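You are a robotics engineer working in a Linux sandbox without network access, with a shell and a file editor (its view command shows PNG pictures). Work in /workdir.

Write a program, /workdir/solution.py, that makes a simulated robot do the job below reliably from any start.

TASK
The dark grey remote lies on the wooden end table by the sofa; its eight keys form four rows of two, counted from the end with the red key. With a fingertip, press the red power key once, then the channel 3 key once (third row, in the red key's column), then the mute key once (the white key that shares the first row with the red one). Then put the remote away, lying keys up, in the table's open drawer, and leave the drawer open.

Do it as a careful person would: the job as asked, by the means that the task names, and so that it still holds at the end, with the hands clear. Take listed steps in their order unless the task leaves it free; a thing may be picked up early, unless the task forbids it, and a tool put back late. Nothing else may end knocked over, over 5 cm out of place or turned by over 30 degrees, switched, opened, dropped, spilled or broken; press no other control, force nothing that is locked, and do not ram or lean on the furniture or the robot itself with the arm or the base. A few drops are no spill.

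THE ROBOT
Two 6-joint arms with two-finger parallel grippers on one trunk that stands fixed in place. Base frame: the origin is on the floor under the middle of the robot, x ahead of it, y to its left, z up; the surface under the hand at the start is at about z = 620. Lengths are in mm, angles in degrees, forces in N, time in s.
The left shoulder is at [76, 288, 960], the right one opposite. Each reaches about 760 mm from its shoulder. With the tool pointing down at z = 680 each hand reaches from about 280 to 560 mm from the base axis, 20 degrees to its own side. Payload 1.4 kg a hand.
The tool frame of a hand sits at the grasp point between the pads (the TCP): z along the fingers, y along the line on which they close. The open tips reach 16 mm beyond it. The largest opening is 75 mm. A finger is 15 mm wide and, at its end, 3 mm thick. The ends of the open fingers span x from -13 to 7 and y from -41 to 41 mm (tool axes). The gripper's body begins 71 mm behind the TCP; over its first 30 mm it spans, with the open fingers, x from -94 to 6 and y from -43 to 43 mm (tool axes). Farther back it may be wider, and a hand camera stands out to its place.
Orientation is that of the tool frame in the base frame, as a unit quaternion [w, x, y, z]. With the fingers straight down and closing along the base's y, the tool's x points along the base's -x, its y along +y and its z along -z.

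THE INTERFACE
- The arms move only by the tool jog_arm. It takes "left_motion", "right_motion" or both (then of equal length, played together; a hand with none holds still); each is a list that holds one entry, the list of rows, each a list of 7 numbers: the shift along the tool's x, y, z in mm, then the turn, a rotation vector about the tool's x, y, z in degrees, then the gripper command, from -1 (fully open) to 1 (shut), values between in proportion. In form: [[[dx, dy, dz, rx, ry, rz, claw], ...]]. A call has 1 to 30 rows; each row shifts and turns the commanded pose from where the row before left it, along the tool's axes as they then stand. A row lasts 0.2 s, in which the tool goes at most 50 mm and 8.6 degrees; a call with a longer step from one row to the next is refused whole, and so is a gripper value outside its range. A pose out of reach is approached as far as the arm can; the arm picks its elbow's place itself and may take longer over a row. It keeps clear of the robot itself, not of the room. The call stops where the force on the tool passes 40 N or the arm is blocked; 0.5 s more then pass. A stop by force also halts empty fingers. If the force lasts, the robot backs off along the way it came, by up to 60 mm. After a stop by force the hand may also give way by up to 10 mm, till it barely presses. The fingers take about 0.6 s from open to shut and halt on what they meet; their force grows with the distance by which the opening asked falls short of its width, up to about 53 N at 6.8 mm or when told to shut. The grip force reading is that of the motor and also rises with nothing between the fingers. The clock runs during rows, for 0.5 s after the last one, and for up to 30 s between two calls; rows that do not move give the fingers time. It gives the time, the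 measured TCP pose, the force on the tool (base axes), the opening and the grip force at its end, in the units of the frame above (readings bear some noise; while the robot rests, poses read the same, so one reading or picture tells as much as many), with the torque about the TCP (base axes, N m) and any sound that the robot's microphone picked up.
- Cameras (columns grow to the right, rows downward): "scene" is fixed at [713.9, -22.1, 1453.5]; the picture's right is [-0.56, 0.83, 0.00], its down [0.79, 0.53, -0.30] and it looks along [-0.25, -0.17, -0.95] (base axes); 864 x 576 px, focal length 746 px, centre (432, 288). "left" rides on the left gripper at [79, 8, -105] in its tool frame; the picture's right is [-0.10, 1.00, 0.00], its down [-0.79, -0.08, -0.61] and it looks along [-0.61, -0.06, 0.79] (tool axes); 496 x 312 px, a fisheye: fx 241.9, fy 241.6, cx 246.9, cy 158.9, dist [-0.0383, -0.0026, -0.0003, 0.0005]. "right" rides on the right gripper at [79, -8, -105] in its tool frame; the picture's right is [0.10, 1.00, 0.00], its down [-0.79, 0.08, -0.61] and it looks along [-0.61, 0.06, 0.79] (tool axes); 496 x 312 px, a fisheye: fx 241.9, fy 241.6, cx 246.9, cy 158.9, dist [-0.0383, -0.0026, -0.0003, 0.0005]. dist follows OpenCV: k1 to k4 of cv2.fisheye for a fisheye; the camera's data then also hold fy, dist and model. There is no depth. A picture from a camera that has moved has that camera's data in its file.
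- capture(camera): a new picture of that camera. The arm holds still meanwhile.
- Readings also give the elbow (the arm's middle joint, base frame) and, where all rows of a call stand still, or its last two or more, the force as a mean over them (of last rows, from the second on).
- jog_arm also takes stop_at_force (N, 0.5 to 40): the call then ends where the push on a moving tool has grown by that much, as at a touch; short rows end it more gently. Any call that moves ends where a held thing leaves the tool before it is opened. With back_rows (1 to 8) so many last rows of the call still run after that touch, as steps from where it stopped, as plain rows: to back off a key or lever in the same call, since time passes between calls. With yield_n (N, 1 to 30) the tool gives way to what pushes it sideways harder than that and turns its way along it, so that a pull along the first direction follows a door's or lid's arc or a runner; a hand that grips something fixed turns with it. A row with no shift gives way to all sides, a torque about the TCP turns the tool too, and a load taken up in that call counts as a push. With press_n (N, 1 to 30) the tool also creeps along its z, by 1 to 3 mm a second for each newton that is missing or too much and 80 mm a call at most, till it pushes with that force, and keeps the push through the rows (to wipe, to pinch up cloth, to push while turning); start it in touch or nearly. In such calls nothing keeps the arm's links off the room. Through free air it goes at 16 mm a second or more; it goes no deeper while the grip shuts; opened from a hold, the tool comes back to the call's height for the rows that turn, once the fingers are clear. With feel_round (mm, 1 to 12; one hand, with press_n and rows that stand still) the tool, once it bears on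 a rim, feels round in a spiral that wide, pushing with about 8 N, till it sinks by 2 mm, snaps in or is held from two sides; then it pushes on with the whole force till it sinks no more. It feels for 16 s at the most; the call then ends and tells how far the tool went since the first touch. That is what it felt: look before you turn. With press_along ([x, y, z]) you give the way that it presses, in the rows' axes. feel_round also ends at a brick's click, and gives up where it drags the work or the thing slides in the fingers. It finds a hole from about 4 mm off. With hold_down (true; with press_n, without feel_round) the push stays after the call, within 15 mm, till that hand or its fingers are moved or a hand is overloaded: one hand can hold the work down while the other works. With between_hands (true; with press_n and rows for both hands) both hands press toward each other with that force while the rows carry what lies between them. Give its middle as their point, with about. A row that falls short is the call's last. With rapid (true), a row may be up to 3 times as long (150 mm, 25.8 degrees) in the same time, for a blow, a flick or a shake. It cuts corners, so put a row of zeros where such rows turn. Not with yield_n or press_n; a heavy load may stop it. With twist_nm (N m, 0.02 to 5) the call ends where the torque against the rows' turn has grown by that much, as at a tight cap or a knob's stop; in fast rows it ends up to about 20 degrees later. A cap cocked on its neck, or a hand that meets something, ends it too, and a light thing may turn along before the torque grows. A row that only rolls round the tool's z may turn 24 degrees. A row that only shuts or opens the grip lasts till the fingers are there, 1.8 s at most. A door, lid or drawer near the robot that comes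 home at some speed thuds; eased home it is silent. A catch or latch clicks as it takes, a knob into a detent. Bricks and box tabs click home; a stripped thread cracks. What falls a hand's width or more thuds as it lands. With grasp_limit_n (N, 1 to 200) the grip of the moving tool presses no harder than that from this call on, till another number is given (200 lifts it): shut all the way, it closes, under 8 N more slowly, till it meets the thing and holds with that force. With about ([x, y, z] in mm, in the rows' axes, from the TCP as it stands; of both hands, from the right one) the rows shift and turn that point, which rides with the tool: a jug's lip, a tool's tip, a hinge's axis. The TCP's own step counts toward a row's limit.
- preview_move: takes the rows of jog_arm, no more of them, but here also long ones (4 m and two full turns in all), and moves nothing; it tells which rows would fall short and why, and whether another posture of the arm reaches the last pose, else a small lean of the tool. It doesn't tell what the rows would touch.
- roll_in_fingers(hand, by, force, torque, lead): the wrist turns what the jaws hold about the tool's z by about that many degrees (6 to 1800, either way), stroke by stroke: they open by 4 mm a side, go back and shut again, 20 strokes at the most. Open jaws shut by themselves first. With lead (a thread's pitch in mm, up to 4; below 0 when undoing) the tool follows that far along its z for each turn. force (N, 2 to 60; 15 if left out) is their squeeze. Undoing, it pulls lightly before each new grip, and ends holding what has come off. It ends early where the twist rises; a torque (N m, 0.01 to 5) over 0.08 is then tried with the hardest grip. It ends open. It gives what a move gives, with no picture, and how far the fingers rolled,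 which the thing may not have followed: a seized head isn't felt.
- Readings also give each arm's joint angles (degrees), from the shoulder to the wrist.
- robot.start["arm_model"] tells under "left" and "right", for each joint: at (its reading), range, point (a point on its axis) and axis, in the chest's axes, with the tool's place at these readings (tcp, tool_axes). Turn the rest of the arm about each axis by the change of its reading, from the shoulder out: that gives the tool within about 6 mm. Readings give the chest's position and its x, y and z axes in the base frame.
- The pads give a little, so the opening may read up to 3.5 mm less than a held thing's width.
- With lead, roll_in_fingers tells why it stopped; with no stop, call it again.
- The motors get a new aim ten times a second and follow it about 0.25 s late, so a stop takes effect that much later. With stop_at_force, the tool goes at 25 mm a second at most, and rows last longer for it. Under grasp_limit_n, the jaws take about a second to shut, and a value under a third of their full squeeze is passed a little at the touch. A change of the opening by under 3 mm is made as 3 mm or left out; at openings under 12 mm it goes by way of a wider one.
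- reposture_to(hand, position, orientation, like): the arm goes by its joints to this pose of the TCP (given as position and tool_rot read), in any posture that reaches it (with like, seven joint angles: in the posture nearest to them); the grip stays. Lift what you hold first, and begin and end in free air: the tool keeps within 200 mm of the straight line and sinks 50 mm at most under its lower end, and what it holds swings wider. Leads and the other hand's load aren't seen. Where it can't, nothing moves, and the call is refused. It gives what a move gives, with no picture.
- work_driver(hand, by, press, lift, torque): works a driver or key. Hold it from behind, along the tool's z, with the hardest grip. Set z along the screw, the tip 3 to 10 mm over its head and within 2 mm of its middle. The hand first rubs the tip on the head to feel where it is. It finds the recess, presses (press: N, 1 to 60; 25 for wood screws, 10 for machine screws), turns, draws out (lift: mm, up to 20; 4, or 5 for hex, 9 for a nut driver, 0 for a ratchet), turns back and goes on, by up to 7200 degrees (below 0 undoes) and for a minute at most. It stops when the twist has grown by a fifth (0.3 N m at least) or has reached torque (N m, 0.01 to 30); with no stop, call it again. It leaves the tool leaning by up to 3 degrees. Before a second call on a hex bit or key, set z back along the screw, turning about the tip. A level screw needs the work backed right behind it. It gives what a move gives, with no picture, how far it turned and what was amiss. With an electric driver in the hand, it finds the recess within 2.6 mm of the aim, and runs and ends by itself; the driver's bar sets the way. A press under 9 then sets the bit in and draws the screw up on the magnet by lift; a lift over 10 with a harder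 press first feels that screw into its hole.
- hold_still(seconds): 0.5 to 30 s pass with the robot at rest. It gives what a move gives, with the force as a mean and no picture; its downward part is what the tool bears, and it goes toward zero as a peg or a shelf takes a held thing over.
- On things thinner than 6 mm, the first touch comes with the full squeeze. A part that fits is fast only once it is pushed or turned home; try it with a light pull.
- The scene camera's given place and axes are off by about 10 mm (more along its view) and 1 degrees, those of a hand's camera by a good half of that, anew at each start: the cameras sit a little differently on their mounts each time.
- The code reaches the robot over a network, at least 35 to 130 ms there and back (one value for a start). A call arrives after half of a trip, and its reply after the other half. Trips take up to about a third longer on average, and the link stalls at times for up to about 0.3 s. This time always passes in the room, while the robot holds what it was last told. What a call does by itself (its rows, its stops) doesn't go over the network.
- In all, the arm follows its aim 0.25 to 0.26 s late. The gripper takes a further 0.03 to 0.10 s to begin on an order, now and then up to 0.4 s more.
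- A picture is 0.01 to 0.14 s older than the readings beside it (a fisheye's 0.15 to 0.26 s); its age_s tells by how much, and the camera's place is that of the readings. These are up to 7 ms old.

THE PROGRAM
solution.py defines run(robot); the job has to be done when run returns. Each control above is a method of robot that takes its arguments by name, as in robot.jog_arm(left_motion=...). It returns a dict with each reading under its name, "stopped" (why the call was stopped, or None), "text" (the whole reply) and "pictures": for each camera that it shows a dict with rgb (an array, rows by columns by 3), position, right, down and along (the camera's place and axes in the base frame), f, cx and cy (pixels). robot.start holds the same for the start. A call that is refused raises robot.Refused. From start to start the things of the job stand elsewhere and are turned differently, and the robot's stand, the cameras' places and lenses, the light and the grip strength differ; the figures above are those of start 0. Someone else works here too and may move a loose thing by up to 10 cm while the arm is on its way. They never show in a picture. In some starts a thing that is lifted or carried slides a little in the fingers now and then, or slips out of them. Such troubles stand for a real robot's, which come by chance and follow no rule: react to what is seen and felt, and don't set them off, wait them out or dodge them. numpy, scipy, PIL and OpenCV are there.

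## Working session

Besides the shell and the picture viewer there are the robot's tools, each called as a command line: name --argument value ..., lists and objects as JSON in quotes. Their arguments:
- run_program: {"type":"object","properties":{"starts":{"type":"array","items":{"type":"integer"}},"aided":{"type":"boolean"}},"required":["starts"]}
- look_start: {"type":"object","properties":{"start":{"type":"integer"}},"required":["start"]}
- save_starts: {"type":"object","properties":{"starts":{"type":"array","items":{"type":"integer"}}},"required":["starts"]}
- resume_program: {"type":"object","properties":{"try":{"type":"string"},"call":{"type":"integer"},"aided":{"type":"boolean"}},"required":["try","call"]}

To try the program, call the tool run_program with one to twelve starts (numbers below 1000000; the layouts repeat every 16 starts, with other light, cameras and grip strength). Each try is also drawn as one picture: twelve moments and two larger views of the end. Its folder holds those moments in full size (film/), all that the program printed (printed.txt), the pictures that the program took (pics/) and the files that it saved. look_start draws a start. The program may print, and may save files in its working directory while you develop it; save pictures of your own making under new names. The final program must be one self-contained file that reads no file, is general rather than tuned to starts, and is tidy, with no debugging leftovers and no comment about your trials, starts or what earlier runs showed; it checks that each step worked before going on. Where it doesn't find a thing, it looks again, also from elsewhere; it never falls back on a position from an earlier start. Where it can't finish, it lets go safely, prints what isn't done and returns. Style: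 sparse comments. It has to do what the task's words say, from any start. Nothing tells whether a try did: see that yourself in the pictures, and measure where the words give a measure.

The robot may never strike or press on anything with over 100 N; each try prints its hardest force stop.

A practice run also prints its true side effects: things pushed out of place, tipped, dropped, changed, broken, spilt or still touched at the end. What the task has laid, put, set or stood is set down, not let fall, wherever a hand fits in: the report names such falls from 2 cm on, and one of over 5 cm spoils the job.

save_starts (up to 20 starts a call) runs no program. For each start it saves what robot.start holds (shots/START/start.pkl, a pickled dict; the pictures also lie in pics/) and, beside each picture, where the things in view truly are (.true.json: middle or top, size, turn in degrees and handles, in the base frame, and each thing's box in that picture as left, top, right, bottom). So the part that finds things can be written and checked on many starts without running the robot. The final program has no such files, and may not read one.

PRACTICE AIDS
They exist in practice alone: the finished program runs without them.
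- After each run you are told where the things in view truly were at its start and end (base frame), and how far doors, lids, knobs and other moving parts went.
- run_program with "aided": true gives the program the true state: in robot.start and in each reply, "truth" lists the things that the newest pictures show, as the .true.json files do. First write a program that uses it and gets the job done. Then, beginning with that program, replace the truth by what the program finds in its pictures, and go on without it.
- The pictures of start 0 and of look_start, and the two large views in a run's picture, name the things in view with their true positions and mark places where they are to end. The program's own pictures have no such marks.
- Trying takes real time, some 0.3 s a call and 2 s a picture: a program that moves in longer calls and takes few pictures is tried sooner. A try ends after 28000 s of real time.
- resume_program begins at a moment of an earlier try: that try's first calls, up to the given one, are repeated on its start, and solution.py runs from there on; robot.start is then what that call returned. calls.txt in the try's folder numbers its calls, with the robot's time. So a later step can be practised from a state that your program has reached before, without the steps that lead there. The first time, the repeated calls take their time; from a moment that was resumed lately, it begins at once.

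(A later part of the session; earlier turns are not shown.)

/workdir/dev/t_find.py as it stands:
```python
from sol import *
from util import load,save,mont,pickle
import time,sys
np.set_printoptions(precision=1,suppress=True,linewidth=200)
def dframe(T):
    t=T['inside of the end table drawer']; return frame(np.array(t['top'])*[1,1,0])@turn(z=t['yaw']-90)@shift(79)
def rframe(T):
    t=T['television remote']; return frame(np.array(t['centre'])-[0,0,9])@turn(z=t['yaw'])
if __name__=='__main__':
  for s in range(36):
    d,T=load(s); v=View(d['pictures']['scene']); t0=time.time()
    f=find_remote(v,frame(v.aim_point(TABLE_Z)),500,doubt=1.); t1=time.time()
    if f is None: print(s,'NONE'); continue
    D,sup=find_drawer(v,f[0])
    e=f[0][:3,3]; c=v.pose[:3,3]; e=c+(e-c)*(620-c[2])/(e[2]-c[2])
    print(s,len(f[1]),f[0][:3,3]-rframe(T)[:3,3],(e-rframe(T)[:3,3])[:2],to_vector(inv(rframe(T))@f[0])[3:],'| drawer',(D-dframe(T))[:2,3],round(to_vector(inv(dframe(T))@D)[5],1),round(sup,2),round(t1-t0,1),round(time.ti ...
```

```bash
cd /workdir/dev; wc -l p1.py p2.py p3.py p4.py e3.py; cat p1.py
```

```text
  121 p1.py
  238 p2.py
  255 p3.py
   63 p4.py
   48 e3.py
  725 total
"""Press power, channel 3 and mute on the remote, then lay it in the end table's open drawer."""
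import itertools

import cv2
import numpy as np
from scipy.optimize import least_squares
from scipy.spatial.transform import Rotation

# Lengths in mm, angles in degrees, poses as 4x4 matrices.
TABLE_Z = 620.0
UP = np.array([0.0, 0.0, 1.0])

# Remote frame: origin under its middle, y toward the red key, z up.
REMOTE_HALF = np.array([28.0, 90.0])
REMOTE_HEIGHT = 18.0
KEY_TOP = 22.0
KEYS = np.array([[x, y, KEY_TOP] for y in (62, 28, -6, -40) for x in (-13, 13)])
POWER, MUTE, CHANNEL_3 = 0, 1, 4


def unit(v):
    return v / np.linalg.norm(v, axis=-1, keepdims=True)


def frame(position=(0, 0, 0), rotation=None):
    pose = np.eye(4)
    pose[:3, 3] = position
    if rotation is not None:
        pose[:3, :3] = rotation
    return pose


def shift(x=0.0, y=0.0, z=0.0):
    return frame((x, y, z))


def turn(x=0.0, y=0.0, z=0.0):
    return frame(rotation=cv2.Rodrigues(np.radians([x, y, z]))[0])


def from_vector(v):
    return shift(*v[:3]) @ turn(*v[3:])


def to_vector(pose):
    return np.r_[pose[:3, 3], Rotation.from_matrix(pose[:3, :3]).as_rotvec(degrees=True)]


def inv(pose):
    return np.linalg.inv(pose)


def apply(pose, points):
    return np.asarray(points) @ pose[:3, :3].T + pose[:3, 3]


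def heading(v):
    return np.degrees(np.arctan2(v[1], v[0]))


def slope(pose):
    return np.degrees(np.arccos(np.clip(pose[2, 2], -1, 1)))


def flat(pose):
    return frame(pose[:3, 3]) @ turn(z=heading(pose[:3, 1]) - 90)


def gap(a, b):
    v = to_vector(inv(a) @ b)
    return np.linalg.norm(v[:3]), np.linalg.norm(v[3:])


def grid(*axes):
    return np.stack(np.meshgrid(*axes, indexing="ij"), -1).reshape(-1, len(axes))


def lookup(image, uv):
    flat_uv = np.asarray(uv, np.float32).reshape(-1, 2)
    padded = np.pad(flat_uv, ((0, -len(flat_uv) % 2048), (0, 0))).reshape(-1, 2048, 2)
    values = cv2.remap(image, padded, None, cv2.INTER_LINEAR)
    return values.reshape(-1, *image.shape[2:])[:len(flat_uv)].reshape(uv.shape[:-1] + image.shape[2:])


class View:
    """A picture with its lens, its camera's pose and a mask of the usable pixels."""

    def __init__(self, picture, pose=None):
        self.rgb = np.asarray(picture["rgb"], np.float32)
        self.focal = np.array([picture["f"], picture.get("fy", picture["f"])])
        self.centre = np.array([picture["cx"], picture["cy"]])
        self.dist = picture["dist"] if picture.get("model") == "fisheye" else None
        axes = np.array([picture["right"], picture["down"], picture["along"]]).T
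        self.pose = frame(picture["position"], axes) if pose is None else pose
        self.usable = np.ones(self.rgb.shape[:2], np.float32)

    def pixels(self, local):
        xy, z = local[..., :2], local[..., 2:]
        if self.dist is None:
            return xy / np.maximum(z, 1e-3) * self.focal + self.centre
        r = np.maximum(np.linalg.norm(xy, axis=-1, keepdims=True), 1e-9)
        angle = np.arctan2(r, z)
        bent = angle * np.polyval(np.r_[self.dist[::-1], 1], angle ** 2)
        return xy / r * bent * self.focal + self.centre

    def project(self, points):
        return self.pixels(apply(inv(self.pose), points))

    def sample(self, points):
        uv = self.project(points)
        return lookup(self.rgb, uv), lookup(self.usable, uv) > 0.99

    def plan_view(self, plane, half, step=1.0):
        """The picture as it falls on a plane, indexed [x, y] over -half..half."""
        axis = np.arange(-half, half + step / 2, step)
        points = apply(plane, grid(axis, axis, [0.0])).reshape(len(axis), len(axis), 3)
        return self.sample(points)

    def aim_point(self, z):
        position, along = self.pose[:3, 3], self.pose[:3, 2]
        return position + along * (z - position[2]) / along[2]
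```

```bash
cd /workdir/dev; cat p2.py
```

```text
# ---------------------------------------------------------------- hand camera

# Outline of the +y finger of a shut hand in tool axes: (from, to, samples).
FINGER_END = ([7.0, 0.5, 15.5], [7.4, 1.6, 15.5], 3)
FINGER_NOSE = ([8.3, 2.3, 12.0], [7.5, 6.85, -11.0], 8)
FINGER_BACK = ([7.5, 6.85, -11.0], [8.8, 23.1, -54.0], 12)
FINGER_PAD = ([-7.7, -0.5, 11.0], [-35.4, 0.9, -20.0], 10)


def finger_edges(width):
    points, tangents = [], []
    edges = [FINGER_END, FINGER_NOSE, FINGER_BACK] + [FINGER_PAD] * (width > 15)
    for side, (a, b, n) in itertools.product((-1, 1), edges):
        a, b = ((np.array(p) + [0, width / 2, 0]) * [1, side, 1] for p in (a, b))
        points.append(a + np.linspace(0.08, 0.92, n)[:, None] * (b - a))
        tangents.append(np.tile(unit(b - a), (n, 1)))
    return np.vstack(points), np.vstack(tangents)


def edge_normals(view, points, tangents):
    uv = view.pixels(points)
    along = unit(view.pixels(points + 0.1 * tangents) - uv)
    return uv, along[:, ::-1] * [-1, 1]


def fit_mount(shots, nominal):
    """The camera's pose in the tool frame, from (view, opening) pairs; also the share of edges found."""
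    shots = [(v, cv2.GaussianBlur(v.rgb, (0, 0), 0.7), *finger_edges(w)) for v, w in shots]
    offsets = grid(*[np.arange(-18, 18.1, 1.2)] * 3)
    score = 0
    for view, image, points, tangents in shots:
        local = apply(inv(nominal), points)
        _, normal = edge_normals(view, local, tangents @ nominal[:3, :3])
        uv, logs = view.pixels(local - offsets[:, None]), np.log(image + 12)
        step = lookup(logs, uv + 2 * normal) - lookup(logs, uv - 2 * normal)
        score += np.minimum(np.linalg.norm(step, axis=-1), 0.5).mean(1)
    x = np.r_[offsets[np.argmax(score)], 0, 0, 0]
    for reach in (5, 3, 3):
        mount, found = nominal @ from_vector(x), []
        across = np.arange(-reach, reach + 0.1, 0.25)[:, None]
        for view, image, points, tangents in shots:
            uv, normal = edge_normals(view, apply(inv(mount), points), tangents @ mount[:3, :3])
            line, half = uv[:, None] + across * normal[:, None], 0.75 * normal[:, None]
            step = np.linalg.norm(lookup(image, line + half) - lookup(image, line - half), axis=-1)
            best = step.argmax(1)
            clear = (best > 0) & (best < len(across) - 1) & (step.max(1) > 8)
            found.append((view, points[clear], (uv + across[best] * normal)[clear], normal[clear]))

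        def misfit(x):
            back = inv(nominal @ from_vector(x))
            parts = [((v.pixels(apply(back, p)) - uv) * n).sum(1) for v, p, uv, n in found]
            return np.concatenate(parts + [x[:3] / 12, x[3:]])

        x = least_squares(misfit, x, loss="cauchy", f_scale=0.7).x
    share = np.sum(abs(misfit(x)[:-6]) < 1) / sum(len(s[2]) for s in shots)
    return nominal @ from_vector(x), share


def mask_hand(view, mount, width):
    hidden = np.zeros(view.usable.shape, np.uint8)
    finger = np.array([[7, 0, 16], [8, 2.5, 15], [7.5, 7, -11], [9, 24, -54], [9, 24, -72],
                       [-80, 0, -72], [-8, -0.5, 12]]) + [0, width / 2, 0]
    body = np.array([[9, -90, -68], [9, 90, -68], [-60, 90, -110], [-60, -90, -110]])
    for corners in (finger, finger * [1, -1, 1], body):
        rim = np.concatenate([np.linspace(a, b, 8) for a, b in zip(corners, np.roll(corners, -1, 0))])
        cv2.fillPoly(hidden, [np.round(view.pixels(apply(inv(mount), rim))).astype(np.int32)], 1)
    view.usable = 1.0 - cv2.dilate(hidden, np.ones((3, 3), np.uint8)).astype(np.float32)


# ---------------------------------------------------------------- finding the remote

def redness(rgb):
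    return np.log((rgb[..., 0] + 8) / (rgb[..., 1] + 8))


def warmth(rgb):
    return np.log((rgb[..., 0] + 8) / (rgb[..., 2] + 8))


def key_spots(view, plane, half):
    """Centres (in the plane) of bright discs of a key's size on a dark ground."""
    rgb, usable = view.plan_view(plane, half)
    level = np.ascontiguousarray(rgb[..., 0])
    disc = cv2.getStructuringElement(cv2.MORPH_ELLIPSE, (13, 13))
    inner = cv2.filter2D(level, -1, disc / disc.sum())
    soft = cv2.blur(level, (3, 3))
    ring = [np.roll(soft, (round(12 * np.cos(a)), round(12 * np.sin(a))), (0, 1))
            for a in np.radians(range(0, 360, 30))]
    outer = np.sort(ring, axis=0)[-3]
    contrast = (inner - outer) / (inner + outer + 16)
    whole = cv2.erode(usable.astype(np.uint8), cv2.getStructuringElement(cv2.MORPH_ELLIPSE, (19, 19)),
                      borderValue=0) > 0
    peaks = np.argwhere((contrast == cv2.dilate(contrast, np.ones((15, 15)))) & (contrast > 0.07) & whole)
    spots = []
    for i, j in sorted(peaks, key=lambda p: -contrast[tuple(p)])[:80]:
        patch = cv2.resize(cv2.getRectSubPix(level, (27, 27), (float(j), float(i))), None, fx=3, fy=3)
        middle = (np.percentile(patch[22:59, 22:59], 70) + outer[i, j]) / 2
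        bright = (patch > middle).astype(np.uint8) & cv2.circle(np.zeros((81, 81), np.uint8), (40, 40), 35, 1, -1)
        _, labels, _, centres = cv2.connectedComponentsWithStats(bright)
        parts = [k for k, c in enumerate(centres) if k and np.hypot(*(c - 40)) < 21]
        if parts:
            m = cv2.moments(cv2.convexHull(cv2.findNonZero(np.isin(labels, parts).astype(np.uint8))))
            if 100 < m["m00"] / 9 < 400:
                spots.append([i + (m["m01"] / m["m00"] - 40) / 3, j + (m["m10"] / m["m00"] - 40) / 3])
    return np.array(spots).reshape(-1, 2) - half


def match_keys(spots):
    """Ways to lay the key grid on the spots, as (key indices, spot indices), fullest first."""
    z, keys = spots @ [1, 1j], KEYS[:, :2] @ [1, 1j]
    neighbours = [(a, b) for a, b in itertools.permutations(range(8), 2) if abs(keys[a] - keys[b]) < 35]
    ways = set()
    for (i, j), (a, b) in itertools.product(itertools.combinations(range(len(z)), 2), neighbours):
        factor = (z[j] - z[i]) / (keys[b] - keys[a])
        if not 0.75 < abs(factor) < 1.3:
            continue
        laid = z[i] + factor * (keys - keys[a])
        for _ in range(3):
            distance = abs(laid[:, None] - z)
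            hit = np.flatnonzero(distance.min(1) < 6)
            if len(hit) < 3:
                break
            nearest = distance.argmin(1)[hit]
            laid = np.polyval(np.polyfit(keys[hit], z[nearest], 1), keys)
        else:
            ways.add((tuple(hit), tuple(nearest)))
    return sorted(ways, key=lambda w: (-len(w[0]), w))


def fit_remote(view, keys, seen, normal, doubt):
    """The remote's pose from keys seen at the given points; its normal is known within doubt degrees."""
    uv = view.project(seen)
    level = frame(seen.mean(0), Rotation.align_vectors([normal], [UP])[0].as_matrix())
    factor, offset = np.polyfit(KEYS[keys, :2] @ [1, 1j], apply(inv(level), seen)[:, :2] @ [1, 1j], 1)
    guess = level @ shift(offset.real, offset.imag, -KEY_TOP) @ turn(z=np.angle(factor, deg=True))

    def misfit(x):
        pose = guess @ from_vector(x)
        return np.r_[(view.project(apply(pose, KEYS[keys])) - uv).ravel() / 0.4,
                     np.degrees(pose[:3, 2] - normal) / doubt]

    fit = least_squares(misfit, np.zeros(6), loss="soft_l1")
    pose = guess @ from_vector(fit.x)
    size = np.linalg.norm(pose[:3, 3] - view.pose[:3, 3]) / view.focal[0]
    return pose, 0.4 * size * np.sqrt(np.mean(fit.fun[:-3] ** 2))


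def likeness(view, pose, keys):
    """How well colours bear the pose out: red key, white keys, dark body, other ground around it."""
    around = np.radians(range(0, 360, 45))
    ring = 5.5 * np.c_[np.cos(around), np.sin(around), 0 * around]
    caps, cap_seen = view.sample(apply(pose, KEYS[:, None] + ring))
    caps = np.median(caps, axis=1)
    white = np.median(caps[keys], axis=0)
    red = redness(caps) - redness(white) > 0.35
    if any(red[k] != (k == POWER) for k in keys):
        return -np.inf
    body = grid([-19, 0, 19], [80, 45, 11, -23, -58, -70, -82], [REMOTE_HEIGHT])
    ground = np.vstack([grid([-15, 0, 15], [-108, 108], [9]), grid([-44, 44], [-70, -25, 25, 70], [9])])
    dark = []
    for points in (body, ground):
        rgb, seen = view.sample(apply(pose, points))
        dark.append(((warmth(rgb) - warmth(white) < 0.3) & (rgb[:, 0] < 0.8 * white[0]))[seen])
    if len(dark[0]) < 4 or dark[0].mean() < 0.6:
        return -np.inf
    absent = np.sum(cap_seen.all(1)) - len(keys)
    return len(keys) + 2 * (POWER in keys) - 0.5 * max(absent, 0) - 0.5 * np.sum(~dark[0]) - 0.15 * np.sum(dark[1])


def find_remote(view, near, half, doubt=4.0, expected=None):
    """The pose of the remote lying about in the plane of near, and the keys seen; or None."""
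    plane = near @ shift(z=KEY_TOP)
    spots = key_spots(view, plane, half)
    seen = apply(plane, np.c_[spots, np.zeros(len(spots))])
    found = []
    for keys, matched in match_keys(spots)[:30]:
        keys = list(keys)
        pose, error = fit_remote(view, keys, seen[list(matched)], near[:3, 2], doubt)
        familiar = expected is not None and np.all(np.less(gap(pose, expected), (16, 12)))
        if error < 1.2 and (familiar or len(keys) >= 7 or len(keys) >= 4 and POWER in keys):
            found.append((likeness(view, pose, keys) + familiar, pose, keys))
    score, pose, keys = max(found, key=lambda f: f[0], default=(-np.inf, None, None))
    return (pose, keys) if score >= 3 else None


# ---------------------------------------------------------------- finding the drawer

# Drawer frame: origin on the room's floor under the middle of the opening, x pointing out of the table.
DRAWER_HALF = np.array([124.0, 160.0])
DRAWER_FLOOR, DRAWER_RIM = 466.0, 574.0
TABLE_HALF_WIDTH = 243.0
# Edges as (z, from, to, weight, sign of the step in redness along x; 0 for any step).
DRAWER_EDGES = [
    (DRAWER_RIM, (129, -160), (129, 160), 1.5, 1),
    (DRAWER_RIM, (144, -160), (144, 160), 1.5, -1),
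    (TABLE_Z - 5, (-124, -150), (-124, 150), 1.5, -1),
    (DRAWER_RIM - 4, (-100, 163), (120, 163), 1.0, 0),
    (DRAWER_RIM - 4, (-100, -163), (120, -163), 1.0, 0),
    (TABLE_Z - 5, (-350, TABLE_HALF_WIDTH), (-130, TABLE_HALF_WIDTH), 0.5, 0),
    (TABLE_Z - 5, (-350, -TABLE_HALF_WIDTH), (-130, -TABLE_HALF_WIDTH), 0.5, 0),
]


def drawer_score(view, logs, places, yaw, reach):
    """Edge support (0 to 1) for each edge of the drawer standing at the given places."""
    spin, support = turn(z=yaw), []
    for z, a, b, _, sign in DRAWER_EDGES:
        line = apply(spin, np.linspace([*a, z], [*b, z], 10)) + places[:, None]
        across = spin[:3, 0 if sign else 1] * reach
        ahead, behind = (lookup(logs, view.project(line + s * across)) for s in (1, -1))
        step = ahead - behind
        value = sign * (step[..., 0] - step[..., 1]) / 0.15 if sign else np.linalg.norm(step, axis=-1) / 0.35
        wooden = np.maximum(ahead[..., 0] - ahead[..., 2], behind[..., 0] - behind[..., 2]) > 0.2
        support.append((np.clip(value, -0.3, 1) * wooden * (np.minimum(ahead, behind)[..., 0] > 1)).mean(1))
    return np.array(support).T


def find_drawer(view, remote):
    """The drawer's frame and its edge support; the remote's place narrows the search."""
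    weights = np.array([e[3] for e in DRAWER_EDGES]) / sum(e[3] for e in DRAWER_EDGES)

    def best(logs, options, reach):
        found = []
        for yaw, places in options:
            support = drawer_score(view, logs, places, yaw, reach) @ weights
            found.append((support.max(), yaw, places[support.argmax()]))
        return sorted(found, key=lambda f: -f[0])

    coarse, fine = (np.log(cv2.GaussianBlur(view.rgb, (0, 0), s) + 12) for s in (2.5, 0.8))
    offsets = grid(np.arange(100, 520, 8.0), np.arange(-280, 281, 10.0), [0.0])
    options = [(yaw, apply(turn(z=yaw), offsets) + remote[:3, 3] * [1, 1, 0]) for yaw in range(0, 360, 4)]
    nudge = grid(*[np.arange(-10, 10.1, 2.0)] * 2, [0.0])
    refined = [best(fine, [(yaw + d, place + nudge) for d in np.arange(-3, 3.1, 0.5)], 3.5)[0]
               for _, yaw, place in best(coarse, options, 7.0)[:8]]
    support, yaw, place = max(refined, key=lambda f: f[0])
    return frame(place) @ turn(z=yaw), support
```

```bash
cd /workdir/dev; cat p3.py
```

```text
# ---------------------------------------------------------------- arm geometry

BASES = {"left": np.array([59.0, 300.0, 960.0]), "right": np.array([59.0, -300.0, 960.0])}
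SHOULDER, UPPER_ARM, FOREARM, WRIST, ELBOW_BEND = 20.0, 264.0, 252.2, 73.7, 13.8
WRIST_TO_TCP = np.array([43.0, 0.0, 166.7])
# Joints: base, shoulder, elbow, wrist pitch, wrist yaw, roll. The elbow is kept well short of straight.
JOINT_LOW = np.array([-120, -30, 38, -80, -70, -110])
JOINT_HIGH = np.array([120, 112, 165, 82, 70, 110])
TOOL_DOWN = turn(y=180)
FINGERTIP = np.array([4.0, 0.0, 15.5])


def forward(hand, q):
    pose = frame(BASES[hand]) @ turn(z=q[0]) @ shift(SHOULDER) @ turn(y=q[1]) @ shift(z=UPPER_ARM)
    pose = pose @ turn(y=q[2] - ELBOW_BEND) @ shift(z=FOREARM) @ turn(y=q[3] + ELBOW_BEND) @ shift(z=WRIST)
    return pose @ turn(x=q[4]) @ turn(z=q[5]) @ frame(WRIST_TO_TCP)


def inverse(hand, poses):
    """Joint angles for a stack of tool poses, and the wrist's centre, link direction and motor axis."""
    rot = poses[:, :3, :3]
    centre = poses[:, :3, 3] - rot @ WRIST_TO_TCP
    local = centre - BASES[hand]
    yaw = np.arctan2(local[:, 1], local[:, 0])
    radial = np.c_[np.cos(yaw), np.sin(yaw), 0 * yaw]
    sideways = np.cross(UP, radial)
    pitch = np.arctan2((rot[:, :, 2] * radial).sum(1), rot[:, 2, 2]) % (2 * np.pi)
    link = np.sin(pitch)[:, None] * radial + np.cos(pitch)[:, None] * UP
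    axis = np.cross(sideways, link)
    side = -np.arcsin(np.clip((rot[:, :, 2] * sideways).sum(1), -1, 1))
    roll = np.arctan2(-(rot[:, :, 1] * axis).sum(1), (rot[:, :, 0] * axis).sum(1))
    wrist = local - SHOULDER * radial - WRIST * link
    r, z = (wrist * radial).sum(1), wrist[:, 2]
    bend = np.arccos(np.clip((r * r + z * z - UPPER_ARM ** 2 - FOREARM ** 2) / (2 * UPPER_ARM * FOREARM), -1, 1))
    shoulder = np.arctan2(r, z) - np.arctan2(FOREARM * np.sin(bend), UPPER_ARM + FOREARM * np.cos(bend))
    elbow = bend + np.radians(ELBOW_BEND)
    return np.degrees(np.c_[yaw, shoulder, elbow, pitch - shoulder - elbow, side, roll]), centre, link, axis


def joints_of(hand, pose):
    return inverse(hand, pose[None])[0][0]


def carry_points(poses, points):
    return np.einsum("nij,kj->nki", poses[:, :3, :3], points) + poses[:, None, :3, 3]


def hand_spheres(width):
    """Spheres (x, y, z, radius) in tool axes round the hand, its camera and all of the fingers but their ends."""
    y = width / 2
    paired = [[-8, y + 5, -25, 14], [-2, y + 12, -58, 14], [-35, y + 10, -58, 14],
              [-10, max(30, y + 10), -88, 17], [-78, max(30, y + 10), -88, 17]]
    single = [[88, 0, -115, 23], [40, 0, -122, 12], [-43, 0, -130, 34], [-43, 0, -167, 36]]
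    return np.vstack([paired, np.array(paired) * [1, -1, 1, 1], single])


# ---------------------------------------------------------------- surroundings

class Room:
    """Furniture and the things on the table as upright prisms: a top height and a map of distances."""
    HALF, STEP = 900.0, 4.0

    def __init__(self, drawer, view):
        self.drawer = drawer
        axis = np.arange(-self.HALF, self.HALF + 1, self.STEP)
        x, y = np.meshgrid(axis, abs(axis), indexing="ij")
        table = (x < -DRAWER_HALF[0]) & (y < TABLE_HALF_WIDTH)
        inside = (abs(x) <= DRAWER_HALF[0]) & (y < DRAWER_HALF[1])
        walls = ~inside & (abs(x - 10) < DRAWER_HALF[0] + 10) & (y < DRAWER_HALF[1] + 10)
        self.table = self.distances(table)
        self.brink = self.distances(~(table | inside))
        self.prisms = [(TABLE_Z, self.table), (DRAWER_RIM, self.distances(walls))]
        self.prisms += [(top, self.distances(area)) for top, area in self.things(view, table) if area.any()]

    def distances(self, area):
        return cv2.distanceTransform((~area).astype(np.uint8), cv2.DIST_L2, 5) * np.float32(self.STEP)

    def things(self, view, table):
        """The tissue box by its blue print, the tissue over its middle, and the plant by its leaves."""
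        axis = np.arange(-self.HALF, self.HALF + 1, self.STEP)

        def pixels_at(z):
            return view.project(apply(self.drawer, grid(axis, axis, [z]))).reshape(*table.shape, 2)

        def footprint(mask, z):
            return lookup(mask.astype(np.float32), pixels_at(z)) > 0.5

        def outline(points):
            mask = np.zeros(view.usable.shape, np.uint8)
            if len(points) > 30:
                cv2.fillConvexPoly(mask, cv2.convexHull(np.round(points).astype(np.int32)), 1)
            return mask > 0

        r, g, b = np.moveaxis(cv2.GaussianBlur(view.rgb, (0, 0), 1.2) + 8, -1, 0)
        on_table = outline(np.clip(pixels_at(TABLE_Z)[table], -2000, 3000))
        blue = outline(np.argwhere(on_table & (b > 1.7 * r) & (b > g) & (b > 70))[:, ::-1])
        box = footprint(blue, TABLE_Z) & footprint(blue, TABLE_Z + 70)
        box = self.distances(box) <= 8
        leaves = on_table & (g > 1.2 * r) & (g > 1.4 * b)
        return [(TABLE_Z + 70, box), (TABLE_Z + 190, self.distances(~box) > 36),
                (TABLE_Z + 210, footprint(leaves, TABLE_Z + 140))]

    def at(self, distances, points):
        local = apply(inv(self.drawer), points)[..., 1::-1]
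        return lookup(distances, np.clip(local + self.HALF, 0, 2 * self.HALF) / self.STEP)

    def clearance(self, points, prisms=slice(None)):
        z = points[..., 2]
        gaps = [np.hypot(self.at(d, points), np.maximum(z - top, 0)) for top, d in self.prisms[prisms]]
        trunk = np.hypot(points[..., 0], points[..., 1]) - 90
        shoulders = np.hypot(np.maximum(points[..., 0] - 140, 0), np.maximum(abs(z - 890) - 45, 0))
        return np.min(gaps + [z - DRAWER_FLOOR + 60, trunk, shoulders], axis=0)

    def cost(self, hand, poses, width, lowest=0.0):
        """The strain and crowding of each tool pose; infinite if out of reach or touching something."""
        q, centre, link, axis = inverse(hand, poses)
        spheres = hand_spheres(width)
        wrist = [centre - 45 * axis, centre - 75 * axis, centre - 45 * (axis + link), centre - WRIST * link]
        points = np.concatenate([carry_points(poses, spheres[:, :3]), np.stack(wrist, 1)], 1)
        radii = np.r_[spheres[:, 3], 32, 34, 35, 48]
        gaps = self.clearance(points) - radii
        gaps[:, [0, 5]] += 14
        headroom = (points[..., 2] - radii - lowest)[:, 10].reshape(-1, 1)
        free = np.c_[gaps, headroom].min(1)
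        margin = np.minimum(q - JOINT_LOW, JOINT_HIGH - q)
        strain = (np.maximum(1 - margin / [15, 15, 25, 15, 15, 15], 0) ** 2).sum(1)
        cost = 3 * strain + 6 * np.maximum(1 - free / 40, 0) ** 2
        return np.where((margin.min(1) > 0) & (free > 4), cost, np.inf)


# ---------------------------------------------------------------- planning

def between(a, b, step=30.0, swing=6.0):
    """Poses along the straight way from a to b, without a."""
    move, spin = b[:3, 3] - a[:3, 3], to_vector(inv(a) @ b)[3:]
    n = int(max(1, np.ceil(np.linalg.norm(move) / step), np.ceil(np.linalg.norm(spin) / swing)))
    return [frame(t * move) @ a @ turn(*(t * spin)) for t in np.arange(1, n + 1) / n]


def joint_path(hand, a, b):
    qa, qb = joints_of(hand, a), joints_of(hand, b)
    for n in itertools.count(2):
        poses = [forward(hand, q) for q in np.linspace(qa, qb, n)]
        if all(np.all(np.less(gap(p, q), (36, 7))) for p, q in zip(poses, poses[1:])):
            return poses[1:]


def tip_at(point, attitude):
    return frame(point) @ attitude @ frame(-FINGERTIP)


def look_pose(remote, attitude, distance=75.0):
    middle = apply(remote, KEYS.mean(0))
    return tip_at(middle + distance * unit(UP - attitude[:3, 2]), attitude)


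def keys_in_sight(tools, remote, mount, shut):
    """How many keys the hand's camera has in clear view from each tool pose."""
    keys = carry_points(inv(tools), apply(remote, KEYS))
    x, y, z = np.moveaxis(apply(inv(mount), keys), -1, 0)
    seen = (abs(np.arctan2(y, z)) < np.radians(32)) & (abs(np.arctan2(x, z)) < np.radians(45))
    eye = mount[:3, 3]
    crossing = eye + (keys - eye) * ((7.5 - eye[0]) / np.minimum(keys[..., 0] - eye[0], -1))[..., None]
    behind = 26 - crossing[..., 2]
    across = abs(crossing[..., 1]) if shut else abs(abs(crossing[..., 1]) - 42)
    return np.sum(seen & ~((behind > 0) & (across < 8 + 0.28 * behind)), axis=1)


def plan_press(room, hand, mount, remote):
    """Cost and attitude of the tool for pressing the three keys."""
    bearing = heading(remote[:3, 3] - BASES[hand])
    options = grid(np.arange(0, 51, 5.0), [-20, 0, 20], np.arange(-105, 106, 15.0))
    attitudes = np.array([turn(z=bearing + aside) @ turn(y=-lean) @ turn(z=roll - aside) @ TOOL_DOWN
                          for lean, aside, roll in options])
    cost = (options[:, 0] / 28) ** 2 + (options[:, 1] / 40) ** 2 + (options[:, 2] / 120) ** 2
    cost += 12 * np.maximum(attitudes[:, 2, 0] + 0.1, 0)
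    lowest = TABLE_Z + KEY_TOP
    cost += room.cost(hand, np.array([look_pose(remote, a) for a in attitudes]), 0, lowest) / 3
    for key in apply(remote, KEYS[[POWER, CHANNEL_3, MUTE]]):
        down = frame(key) @ attitudes @ frame(-FINGERTIP)
        cost += room.cost(hand, down, 0, lowest) / 3 + room.cost(hand, shift(z=30) @ down, 0, lowest) / 9
        cost += 0.5 * np.maximum(5 - keys_in_sight(shift(z=6) @ down, remote, mount, True), 0) ** 2
    return cost.min(), attitudes[cost.argmin()]


def grip_pose(along, facing, pitch, lean):
    """The tool's pose in the remote's frame, fingertips just clear of what it lies on."""
    height = 4 + 6 * abs(np.sin(np.radians(pitch))) + 30 * abs(np.sin(np.radians(lean)))
    return shift(0, along, height) @ turn(y=lean) @ turn(x=pitch) @ turn(z=facing) @ TOOL_DOWN @ shift(-1, 0, -15.5)


REMOTE_RIM = np.vstack([grid([-28, 28], np.linspace(-90, 90, 5), [0.0]), [[0, 90, 0], [0, -90, 0]]])
DRAWER_SPOTS = np.array([shift(x, y, DRAWER_FLOOR) @ turn(z=yaw) for x, y, yaw in
                         grid(np.arange(-45, 76, 15.0), np.arange(-75, 76, 15.0), np.arange(0, 360, 15.0))])
WALL_GAPS = (DRAWER_HALF - abs(carry_points(DRAWER_SPOTS, REMOTE_RIM)[..., :2])).min(axis=(1, 2))


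def place_options(room, hand, grip):
    """Poses for the held remote on the drawer's floor and their costs, best first."""
    roomy = WALL_GAPS > 18
    spots = room.drawer @ DRAWER_SPOTS[roomy]
    cost = 6 * np.maximum(1 - WALL_GAPS[roomy] / 60, 0) ** 2 + room.cost(hand, spots @ grip, 70, DRAWER_FLOOR)
    cost += room.cost(hand, shift(z=TABLE_Z + 40 - DRAWER_FLOOR) @ spots @ grip, 56) / 3
    order = np.argsort(cost)[:np.sum(np.isfinite(cost))]
    return spots[order], cost[order]


def plan_carry(room, hand, grip, start):
    """Cost, the remote's way (low, and over table or drawer) from start to above its place, and that place."""
    spots, costs = place_options(room, hand, grip)
    if not len(spots):
        return np.inf, None, None
    costs = costs + np.array([gap(start, s)[1] / 120 for s in spots[:400]] + [9] * len(spots[400:]))
    best = np.inf, None, None
    in_drawer = start[2, 3] < DRAWER_RIM
    for i, height in itertools.product(np.argsort(costs)[:24:4], (30, 55, 95)):
        lifted, over = (shift(z=TABLE_Z + height - p[2, 3]) @ p for p in (flat(start), spots[i]))
        a, b = (apply(inv(room.drawer), p[:3, 3]) for p in (lifted, over))
        brink = frame(apply(room.drawer, [-DRAWER_HALF[0] - 15, np.clip(a[1], -70, 70), b[2]]), over[:3, :3])
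        for corners in ([lifted, over], [lifted, brink, over])[:1 if in_drawer else 2]:
            way = np.array([lifted] + [p for c, d in zip(corners, corners[1:]) for p in between(c, d, 20, 6)])
            rim = carry_points(way, REMOTE_RIM)
            free = room.clearance(rim, slice(2, None)).min() if len(room.prisms) > 2 else 40
            near_drawer = apply(inv(room.drawer), way[:, :3, 3])[:, 0] > -DRAWER_HALF[0] - 10
            inward = room.at(room.brink, way[near_drawer, :3, 3]).min(initial=100)
            cost = costs[i] + room.cost(hand, way @ grip, 56).max() / 3 + height / 60 + len(way) / 40
            cost += 6 * max(1 - free / 25, 0) ** 2 + 3 * max(1 - inward / 80, 0) ** 2
            if cost < best[0] and free > 3:
                best = cost, way, spots[i]
    return best


def grip_options(room, hand, remote):
    """Grips on the lying remote and their costs, best first."""
    options = grid(np.arange(-45, 46, 15.0), [-90, 90], np.arange(-40, 41, 5.0), np.arange(-12, 13, 4.0))
    grips = np.array([grip_pose(*o) for o in options])
    cost = (options[:, 0] / 30) ** 2 + (options[:, 2] / 25) ** 2 + (options[:, 3] / 6) ** 2
    cost += room.cost(hand, remote @ grips, 75, remote[2, 3] + KEY_TOP)
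    cost += room.cost(hand, shift(z=70) @ remote @ grips, 75) / 3
    order = np.argsort(cost)[:np.sum(np.isfinite(cost))]
    return grips[order], cost[order]


def plan_grip(room, hand, remote):
    """Cost and grip, in the remote's frame, by which the remote can be taken and laid in the drawer."""
    best = np.inf, None
    for tried, (grip, cost) in enumerate(zip(*grip_options(room, hand, remote))):
        if cost >= best[0] or tried >= (12 if np.isfinite(best[0]) else 60):
            break
        total = cost + plan_carry(room, hand, grip, remote)[0]
        if total < best[0]:
            best = total, grip
    return best
```

```bash
cd /workdir/dev; cat p4.py; echo ------; cat e3.py; echo -----; cat util.py; echo ----; cat t_plan.py; ls /workdir /workdir/runs
```

```text
# ---------------------------------------------------------------- moving

class GiveUp(Exception):
    pass


class Arm:
    """One arm: aim is the pose last commanded, pose the one last read."""

    def __init__(self, robot, hand):
        self.robot, self.hand, self.claw = robot, hand, -1.0
        self.read(robot.start)
        self.aim = self.pose
        picture = View(robot.start["pictures"][hand])
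        self.mount = inv(self.pose) @ picture.pose
        self.shots = [(picture, self.width)]
        self.calibrated = False

    def read(self, reply):
        w, x, y, z = reply[f"{self.hand}_tool_rot"]
        self.pose = frame(reply[f"{self.hand}_position"], Rotation.from_quat([x, y, z, w]).as_matrix())
        self.width = reply[f"{self.hand}_width"]
        self.reply = reply

    def rows(self, poses):
        steps = [to_vector(inv(a) @ b) for a, b in zip([self.aim] + list(poses), poses)]
        return [[*map(float, step), self.claw] for step in steps]

    def follow(self, poses, **options):
        """Go through the poses; returns why the move stopped early, or None."""
        for i in range(0, len(poses), 30):
            part = poses[i:i + 30]
            reply = self.robot.jog_arm(**{f"{self.hand}_motion": [self.rows(part)]}, **options)
            self.read(reply)
            self.aim = self.pose if reply["stopped"] or "out of reach" in reply["text"] else part[-1]
            if reply["stopped"]:
                return reply["stopped"]
        return None

    def go(self, pose, step=30.0, **options):
        return self.follow(between(self.aim, pose, step), **options)

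    def set_opening(self, width):
        self.claw = float(1 - width / 37.5)
        self.follow([self.aim] * 3)

    def view(self):
        view = View(self.robot.capture(camera=self.hand)["pictures"][self.hand], self.pose @ self.mount)
        mask_hand(view, self.mount, self.width)
        return view

    def calibrate(self):
        """Shut the hand and learn from its fingers where the camera sits."""
        self.set_opening(0)
        self.shots.append((self.view(), self.width))
        mount, share = fit_mount(self.shots, self.mount)
        if share > 0.55:
            self.mount, self.calibrated = mount, True

    def tip(self):
        return apply(self.pose, FINGERTIP)
------
import pickle
LOG=[]; OUT=open('out.txt','w')
np.set_printoptions(precision=1,suppress=True,linewidth=200)
def say(*a): print(*a,file=OUT,flush=True)
def extra(r): return [l for l in r['text'].split('\n') if not l.startswith(('left_','right_','time','chest','left joints','right joints'))]
def park(arms):
    for a in arms.values():
        q=joints_of(a.hand,a.aim); s=1 if a.hand=='left' else -1
        m=forward(a.hand,[q[0],-10,115,72,0,0]); e=forward(a.hand,[85*s,-10,115,72,0,0])
        a.follow(joint_path(a.hand,a.aim,m)+joint_path(a.hand,m,e))
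def run(robot):
    arms={h:Arm(robot,h) for h in BASES}; park(arms)
    v=View(robot.capture(camera='scene')['pictures']['scene']); R=flat(find_remote(v,frame(v.aim_point(TABLE_Z)),500,doubt=1.)[0]); R[2,3]=TABLE_Z
    D,_=find_drawer(v,R); room=Room(D,v)
    h=min(arms,key=lambda h:plan_press(room,h,arms[h].mount,R)[0]); a=arms[h]; att=plan_press(room,h,a.mount,R)[1]
    L=look_pose(R,att); hi=shift(z=80)@L; m=forward(h,[joints_of(h,hi)[0],-10,115,72,0,0])
    a.follow(joint_path(h,a.aim,m)+joint_path(h,m,hi)+between(hi,L)); a.calibrate(); say(a.calibrated)
    R=find_remote(a.view(),R,200)[0]; say(R[:3,3])
    def look():
        nonlocal R
        f=find_remote(a.view(),R,130,doubt=1.,expected=R)
        if f: R=f[0]
        else: say('lost')
    def state():
        r=robot.capture(camera=h); f=None
        v=View(r['pictures'][h],a.pose@a.mount); mask_hand(v,a.mount,0); f=find_remote(v,R,130,doubt=1.,expected=R)
        t=r['truth']; t=t if isinstance(t,list) else t['things']
        return {x['name'][7:-4]:x['now'] for x in t if 'key' in x['name'] and abs(x['now'])>.05},(apply(inv(f[0]),a.tip())-KEYS[key] if f else None)
    for n,key in enumerate((POWER,CHANNEL_3,MUTE)):
        off=np.zeros(3)
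        for i in range(6):
            p=apply(R,KEYS[key])+off
            if i==0: a.go(tip_at(p+UP*35,att))
            a.follow(between(a.aim,tip_at(p+UP*24,att))+between(tip_at(p+UP*24,att),tip_at(p+UP*5,att),7))
            look(); miss=apply(R,KEYS[key])+UP*6-a.tip(); say('servo',key,miss)
            if np.hypot(*miss[:2])<1.5 and abs(miss[2])<3: break
            off=apply(a.aim,FINGERTIP)+miss-apply(R,KEYS[key])-UP*5
        top=a.aim
        if n==0:
            for k in range(10):
                a.go(shift(z=-2.5)@a.aim); say(' down',apply(inv(R),a.tip())-KEYS[key],(a.pose-a.aim)[:3,3],a.reply[h+'_ft_force'],a.reply['stopped'],extra(a.reply),state())
            a.go(shift(z=25)@top); say(' up',extra(a.reply))
        elif n==1:
            P=between(a.aim,shift(z=-32)@a.aim,2); P+=between(P[-1],shift(z=45)@P[-1],15)
            s=a.follow(P,stop_at_force=7,back_rows=3); say(' stroke',s,a.reply['text'],apply(inv(R),a.tip())-KEYS[key])
        else:
            P=between(a.aim,shift(z=-20)@a.aim,4); P+=[P[-1]]; P+=between(P[-1],shift(z=45)@P[-1],15)
            s=a.follow(P); say(' plain',s,extra(a.reply),apply(inv(R),a.tip())-KEYS[key])
-----
import pickle, json, numpy as np, cv2
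from scipy.spatial.transform import Rotation as Rot
def load(s):
    d=pickle.load(open(f'/workdir/shots/{s}/start.pkl','rb'))
    T={}
    for c in ['left','right','scene']:
        for t in json.load(open(f'/workdir/shots/{s}/pics/000_{c}.true.json'))['things']: T[t['name']]=t
    return d,T
def q2R(q): return Rot.from_quat([q[1],q[2],q[3],q[0]]).as_matrix()
def camR(p): return np.array([p['right'],p['down'],p['along']],float).T
def projc(p,X):
    X=np.atleast_2d(X)
    if p.get('model')=='fisheye':
        r=np.hypot(X[:,0],X[:,1]); th=np.arctan2(r,X[:,2]); k=p['dist']
        d=th*(1+k[0]*th**2+k[1]*th**4+k[2]*th**6+k[3]*th**8)/np.maximum(r,1e-9)
        return np.c_[p['f']*X[:,0]*d+p['cx'],p['fy']*X[:,1]*d+p['cy']]
    return np.c_[p['f']*X[:,0]/X[:,2]+p['cx'],p['f']*X[:,1]/X[:,2]+p['cy']]
def proj(p,X): return projc(p,(np.atleast_2d(X)-np.array(p['position']))@camR(p))
def mont(ims,n):
    ims=list(ims)
    while len(ims)%n: ims.append(np.zeros_like(ims[0]))
    return np.vstack([np.hstack(ims[i:i+n]) for i in range(0,len(ims),n)])
def save(n,im): cv2.imwrite('/workdir/dev/'+n,np.ascontiguousarray(im[...,::-1]))
----
from t_find import *
def tool(r,h):
    q=r[h+'_tool_rot']; return frame(r[h+'_position'],Rotation.from_quat(q[1:]+q[:1]).as_matrix())
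if __name__=='__main__':
  ims=[]
  for s in range(16):
    d,T=load(s); v=View(d['pictures']['scene']); R=rframe(T); f=find_remote(v,frame(v.aim_point(TABLE_Z)),500,doubt=1.)
    v.pose=R@inv(flat(f[0]))@v.pose
    room=Room(dframe(T),v); t0=time.time()
    for h in BASES:
        M=inv(tool(d,h))@View(d['pictures'][h]).pose
        c,a=plan_press(room,h,M,R); g,G=plan_grip(room,h,R)
        o=f'{s} {h[0]} D{np.linalg.norm((R[:3,3]-BASES[h])[:2]):.0f} press {c:.1f}'
        if c<99: o+=f' q{joints_of(h,tip_at(apply(R,KEYS[0]),a))[2:].round()} tilt {180-slope(a):.0f}'
        if g<99:
            cc,way,spot=plan_carry(room,h,G,R); sp=inv(room.drawer)@spot
            o+=f' | grip {g:.1f} at {G[1,3]:.0f} pitch {np.degrees(np.arcsin(G[2,0])):.0f} lean {np.degrees(np.arcsin(G[2,1])):.0f} q{joints_of(h,R@G)[2:].round()} carry {cc:.1f} h{way[0][2,3]-620:.0f} n{len(way)} spot {sp[:2,3]} {heading(sp[:3,1]):.0f}'
        if c<99 or g<99: print(o,f'{time.time()-t0:.1f}s')
    im,_=v.plan_view(room.drawer@shift(z=620),900,4); im=im.astype(np.uint8).copy()
    for (top,dd),col in zip(room.prisms,[(0,0,0),(0,0,0),(255,0,0),(255,255,0),(255,0,255)]):
        im[(dd>0)&(dd<5)]=col
    ims.append(cv2.resize(im[50:270,145:305],None,fx=1.3,fy=1.3))
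  save('h.jpg',mont(ims,8))
/workdir:
dev
pics
runs
shots
solution.py
start0

/workdir/runs:
003_start1
004_start15
004_start8
004_start9
005_start12
```

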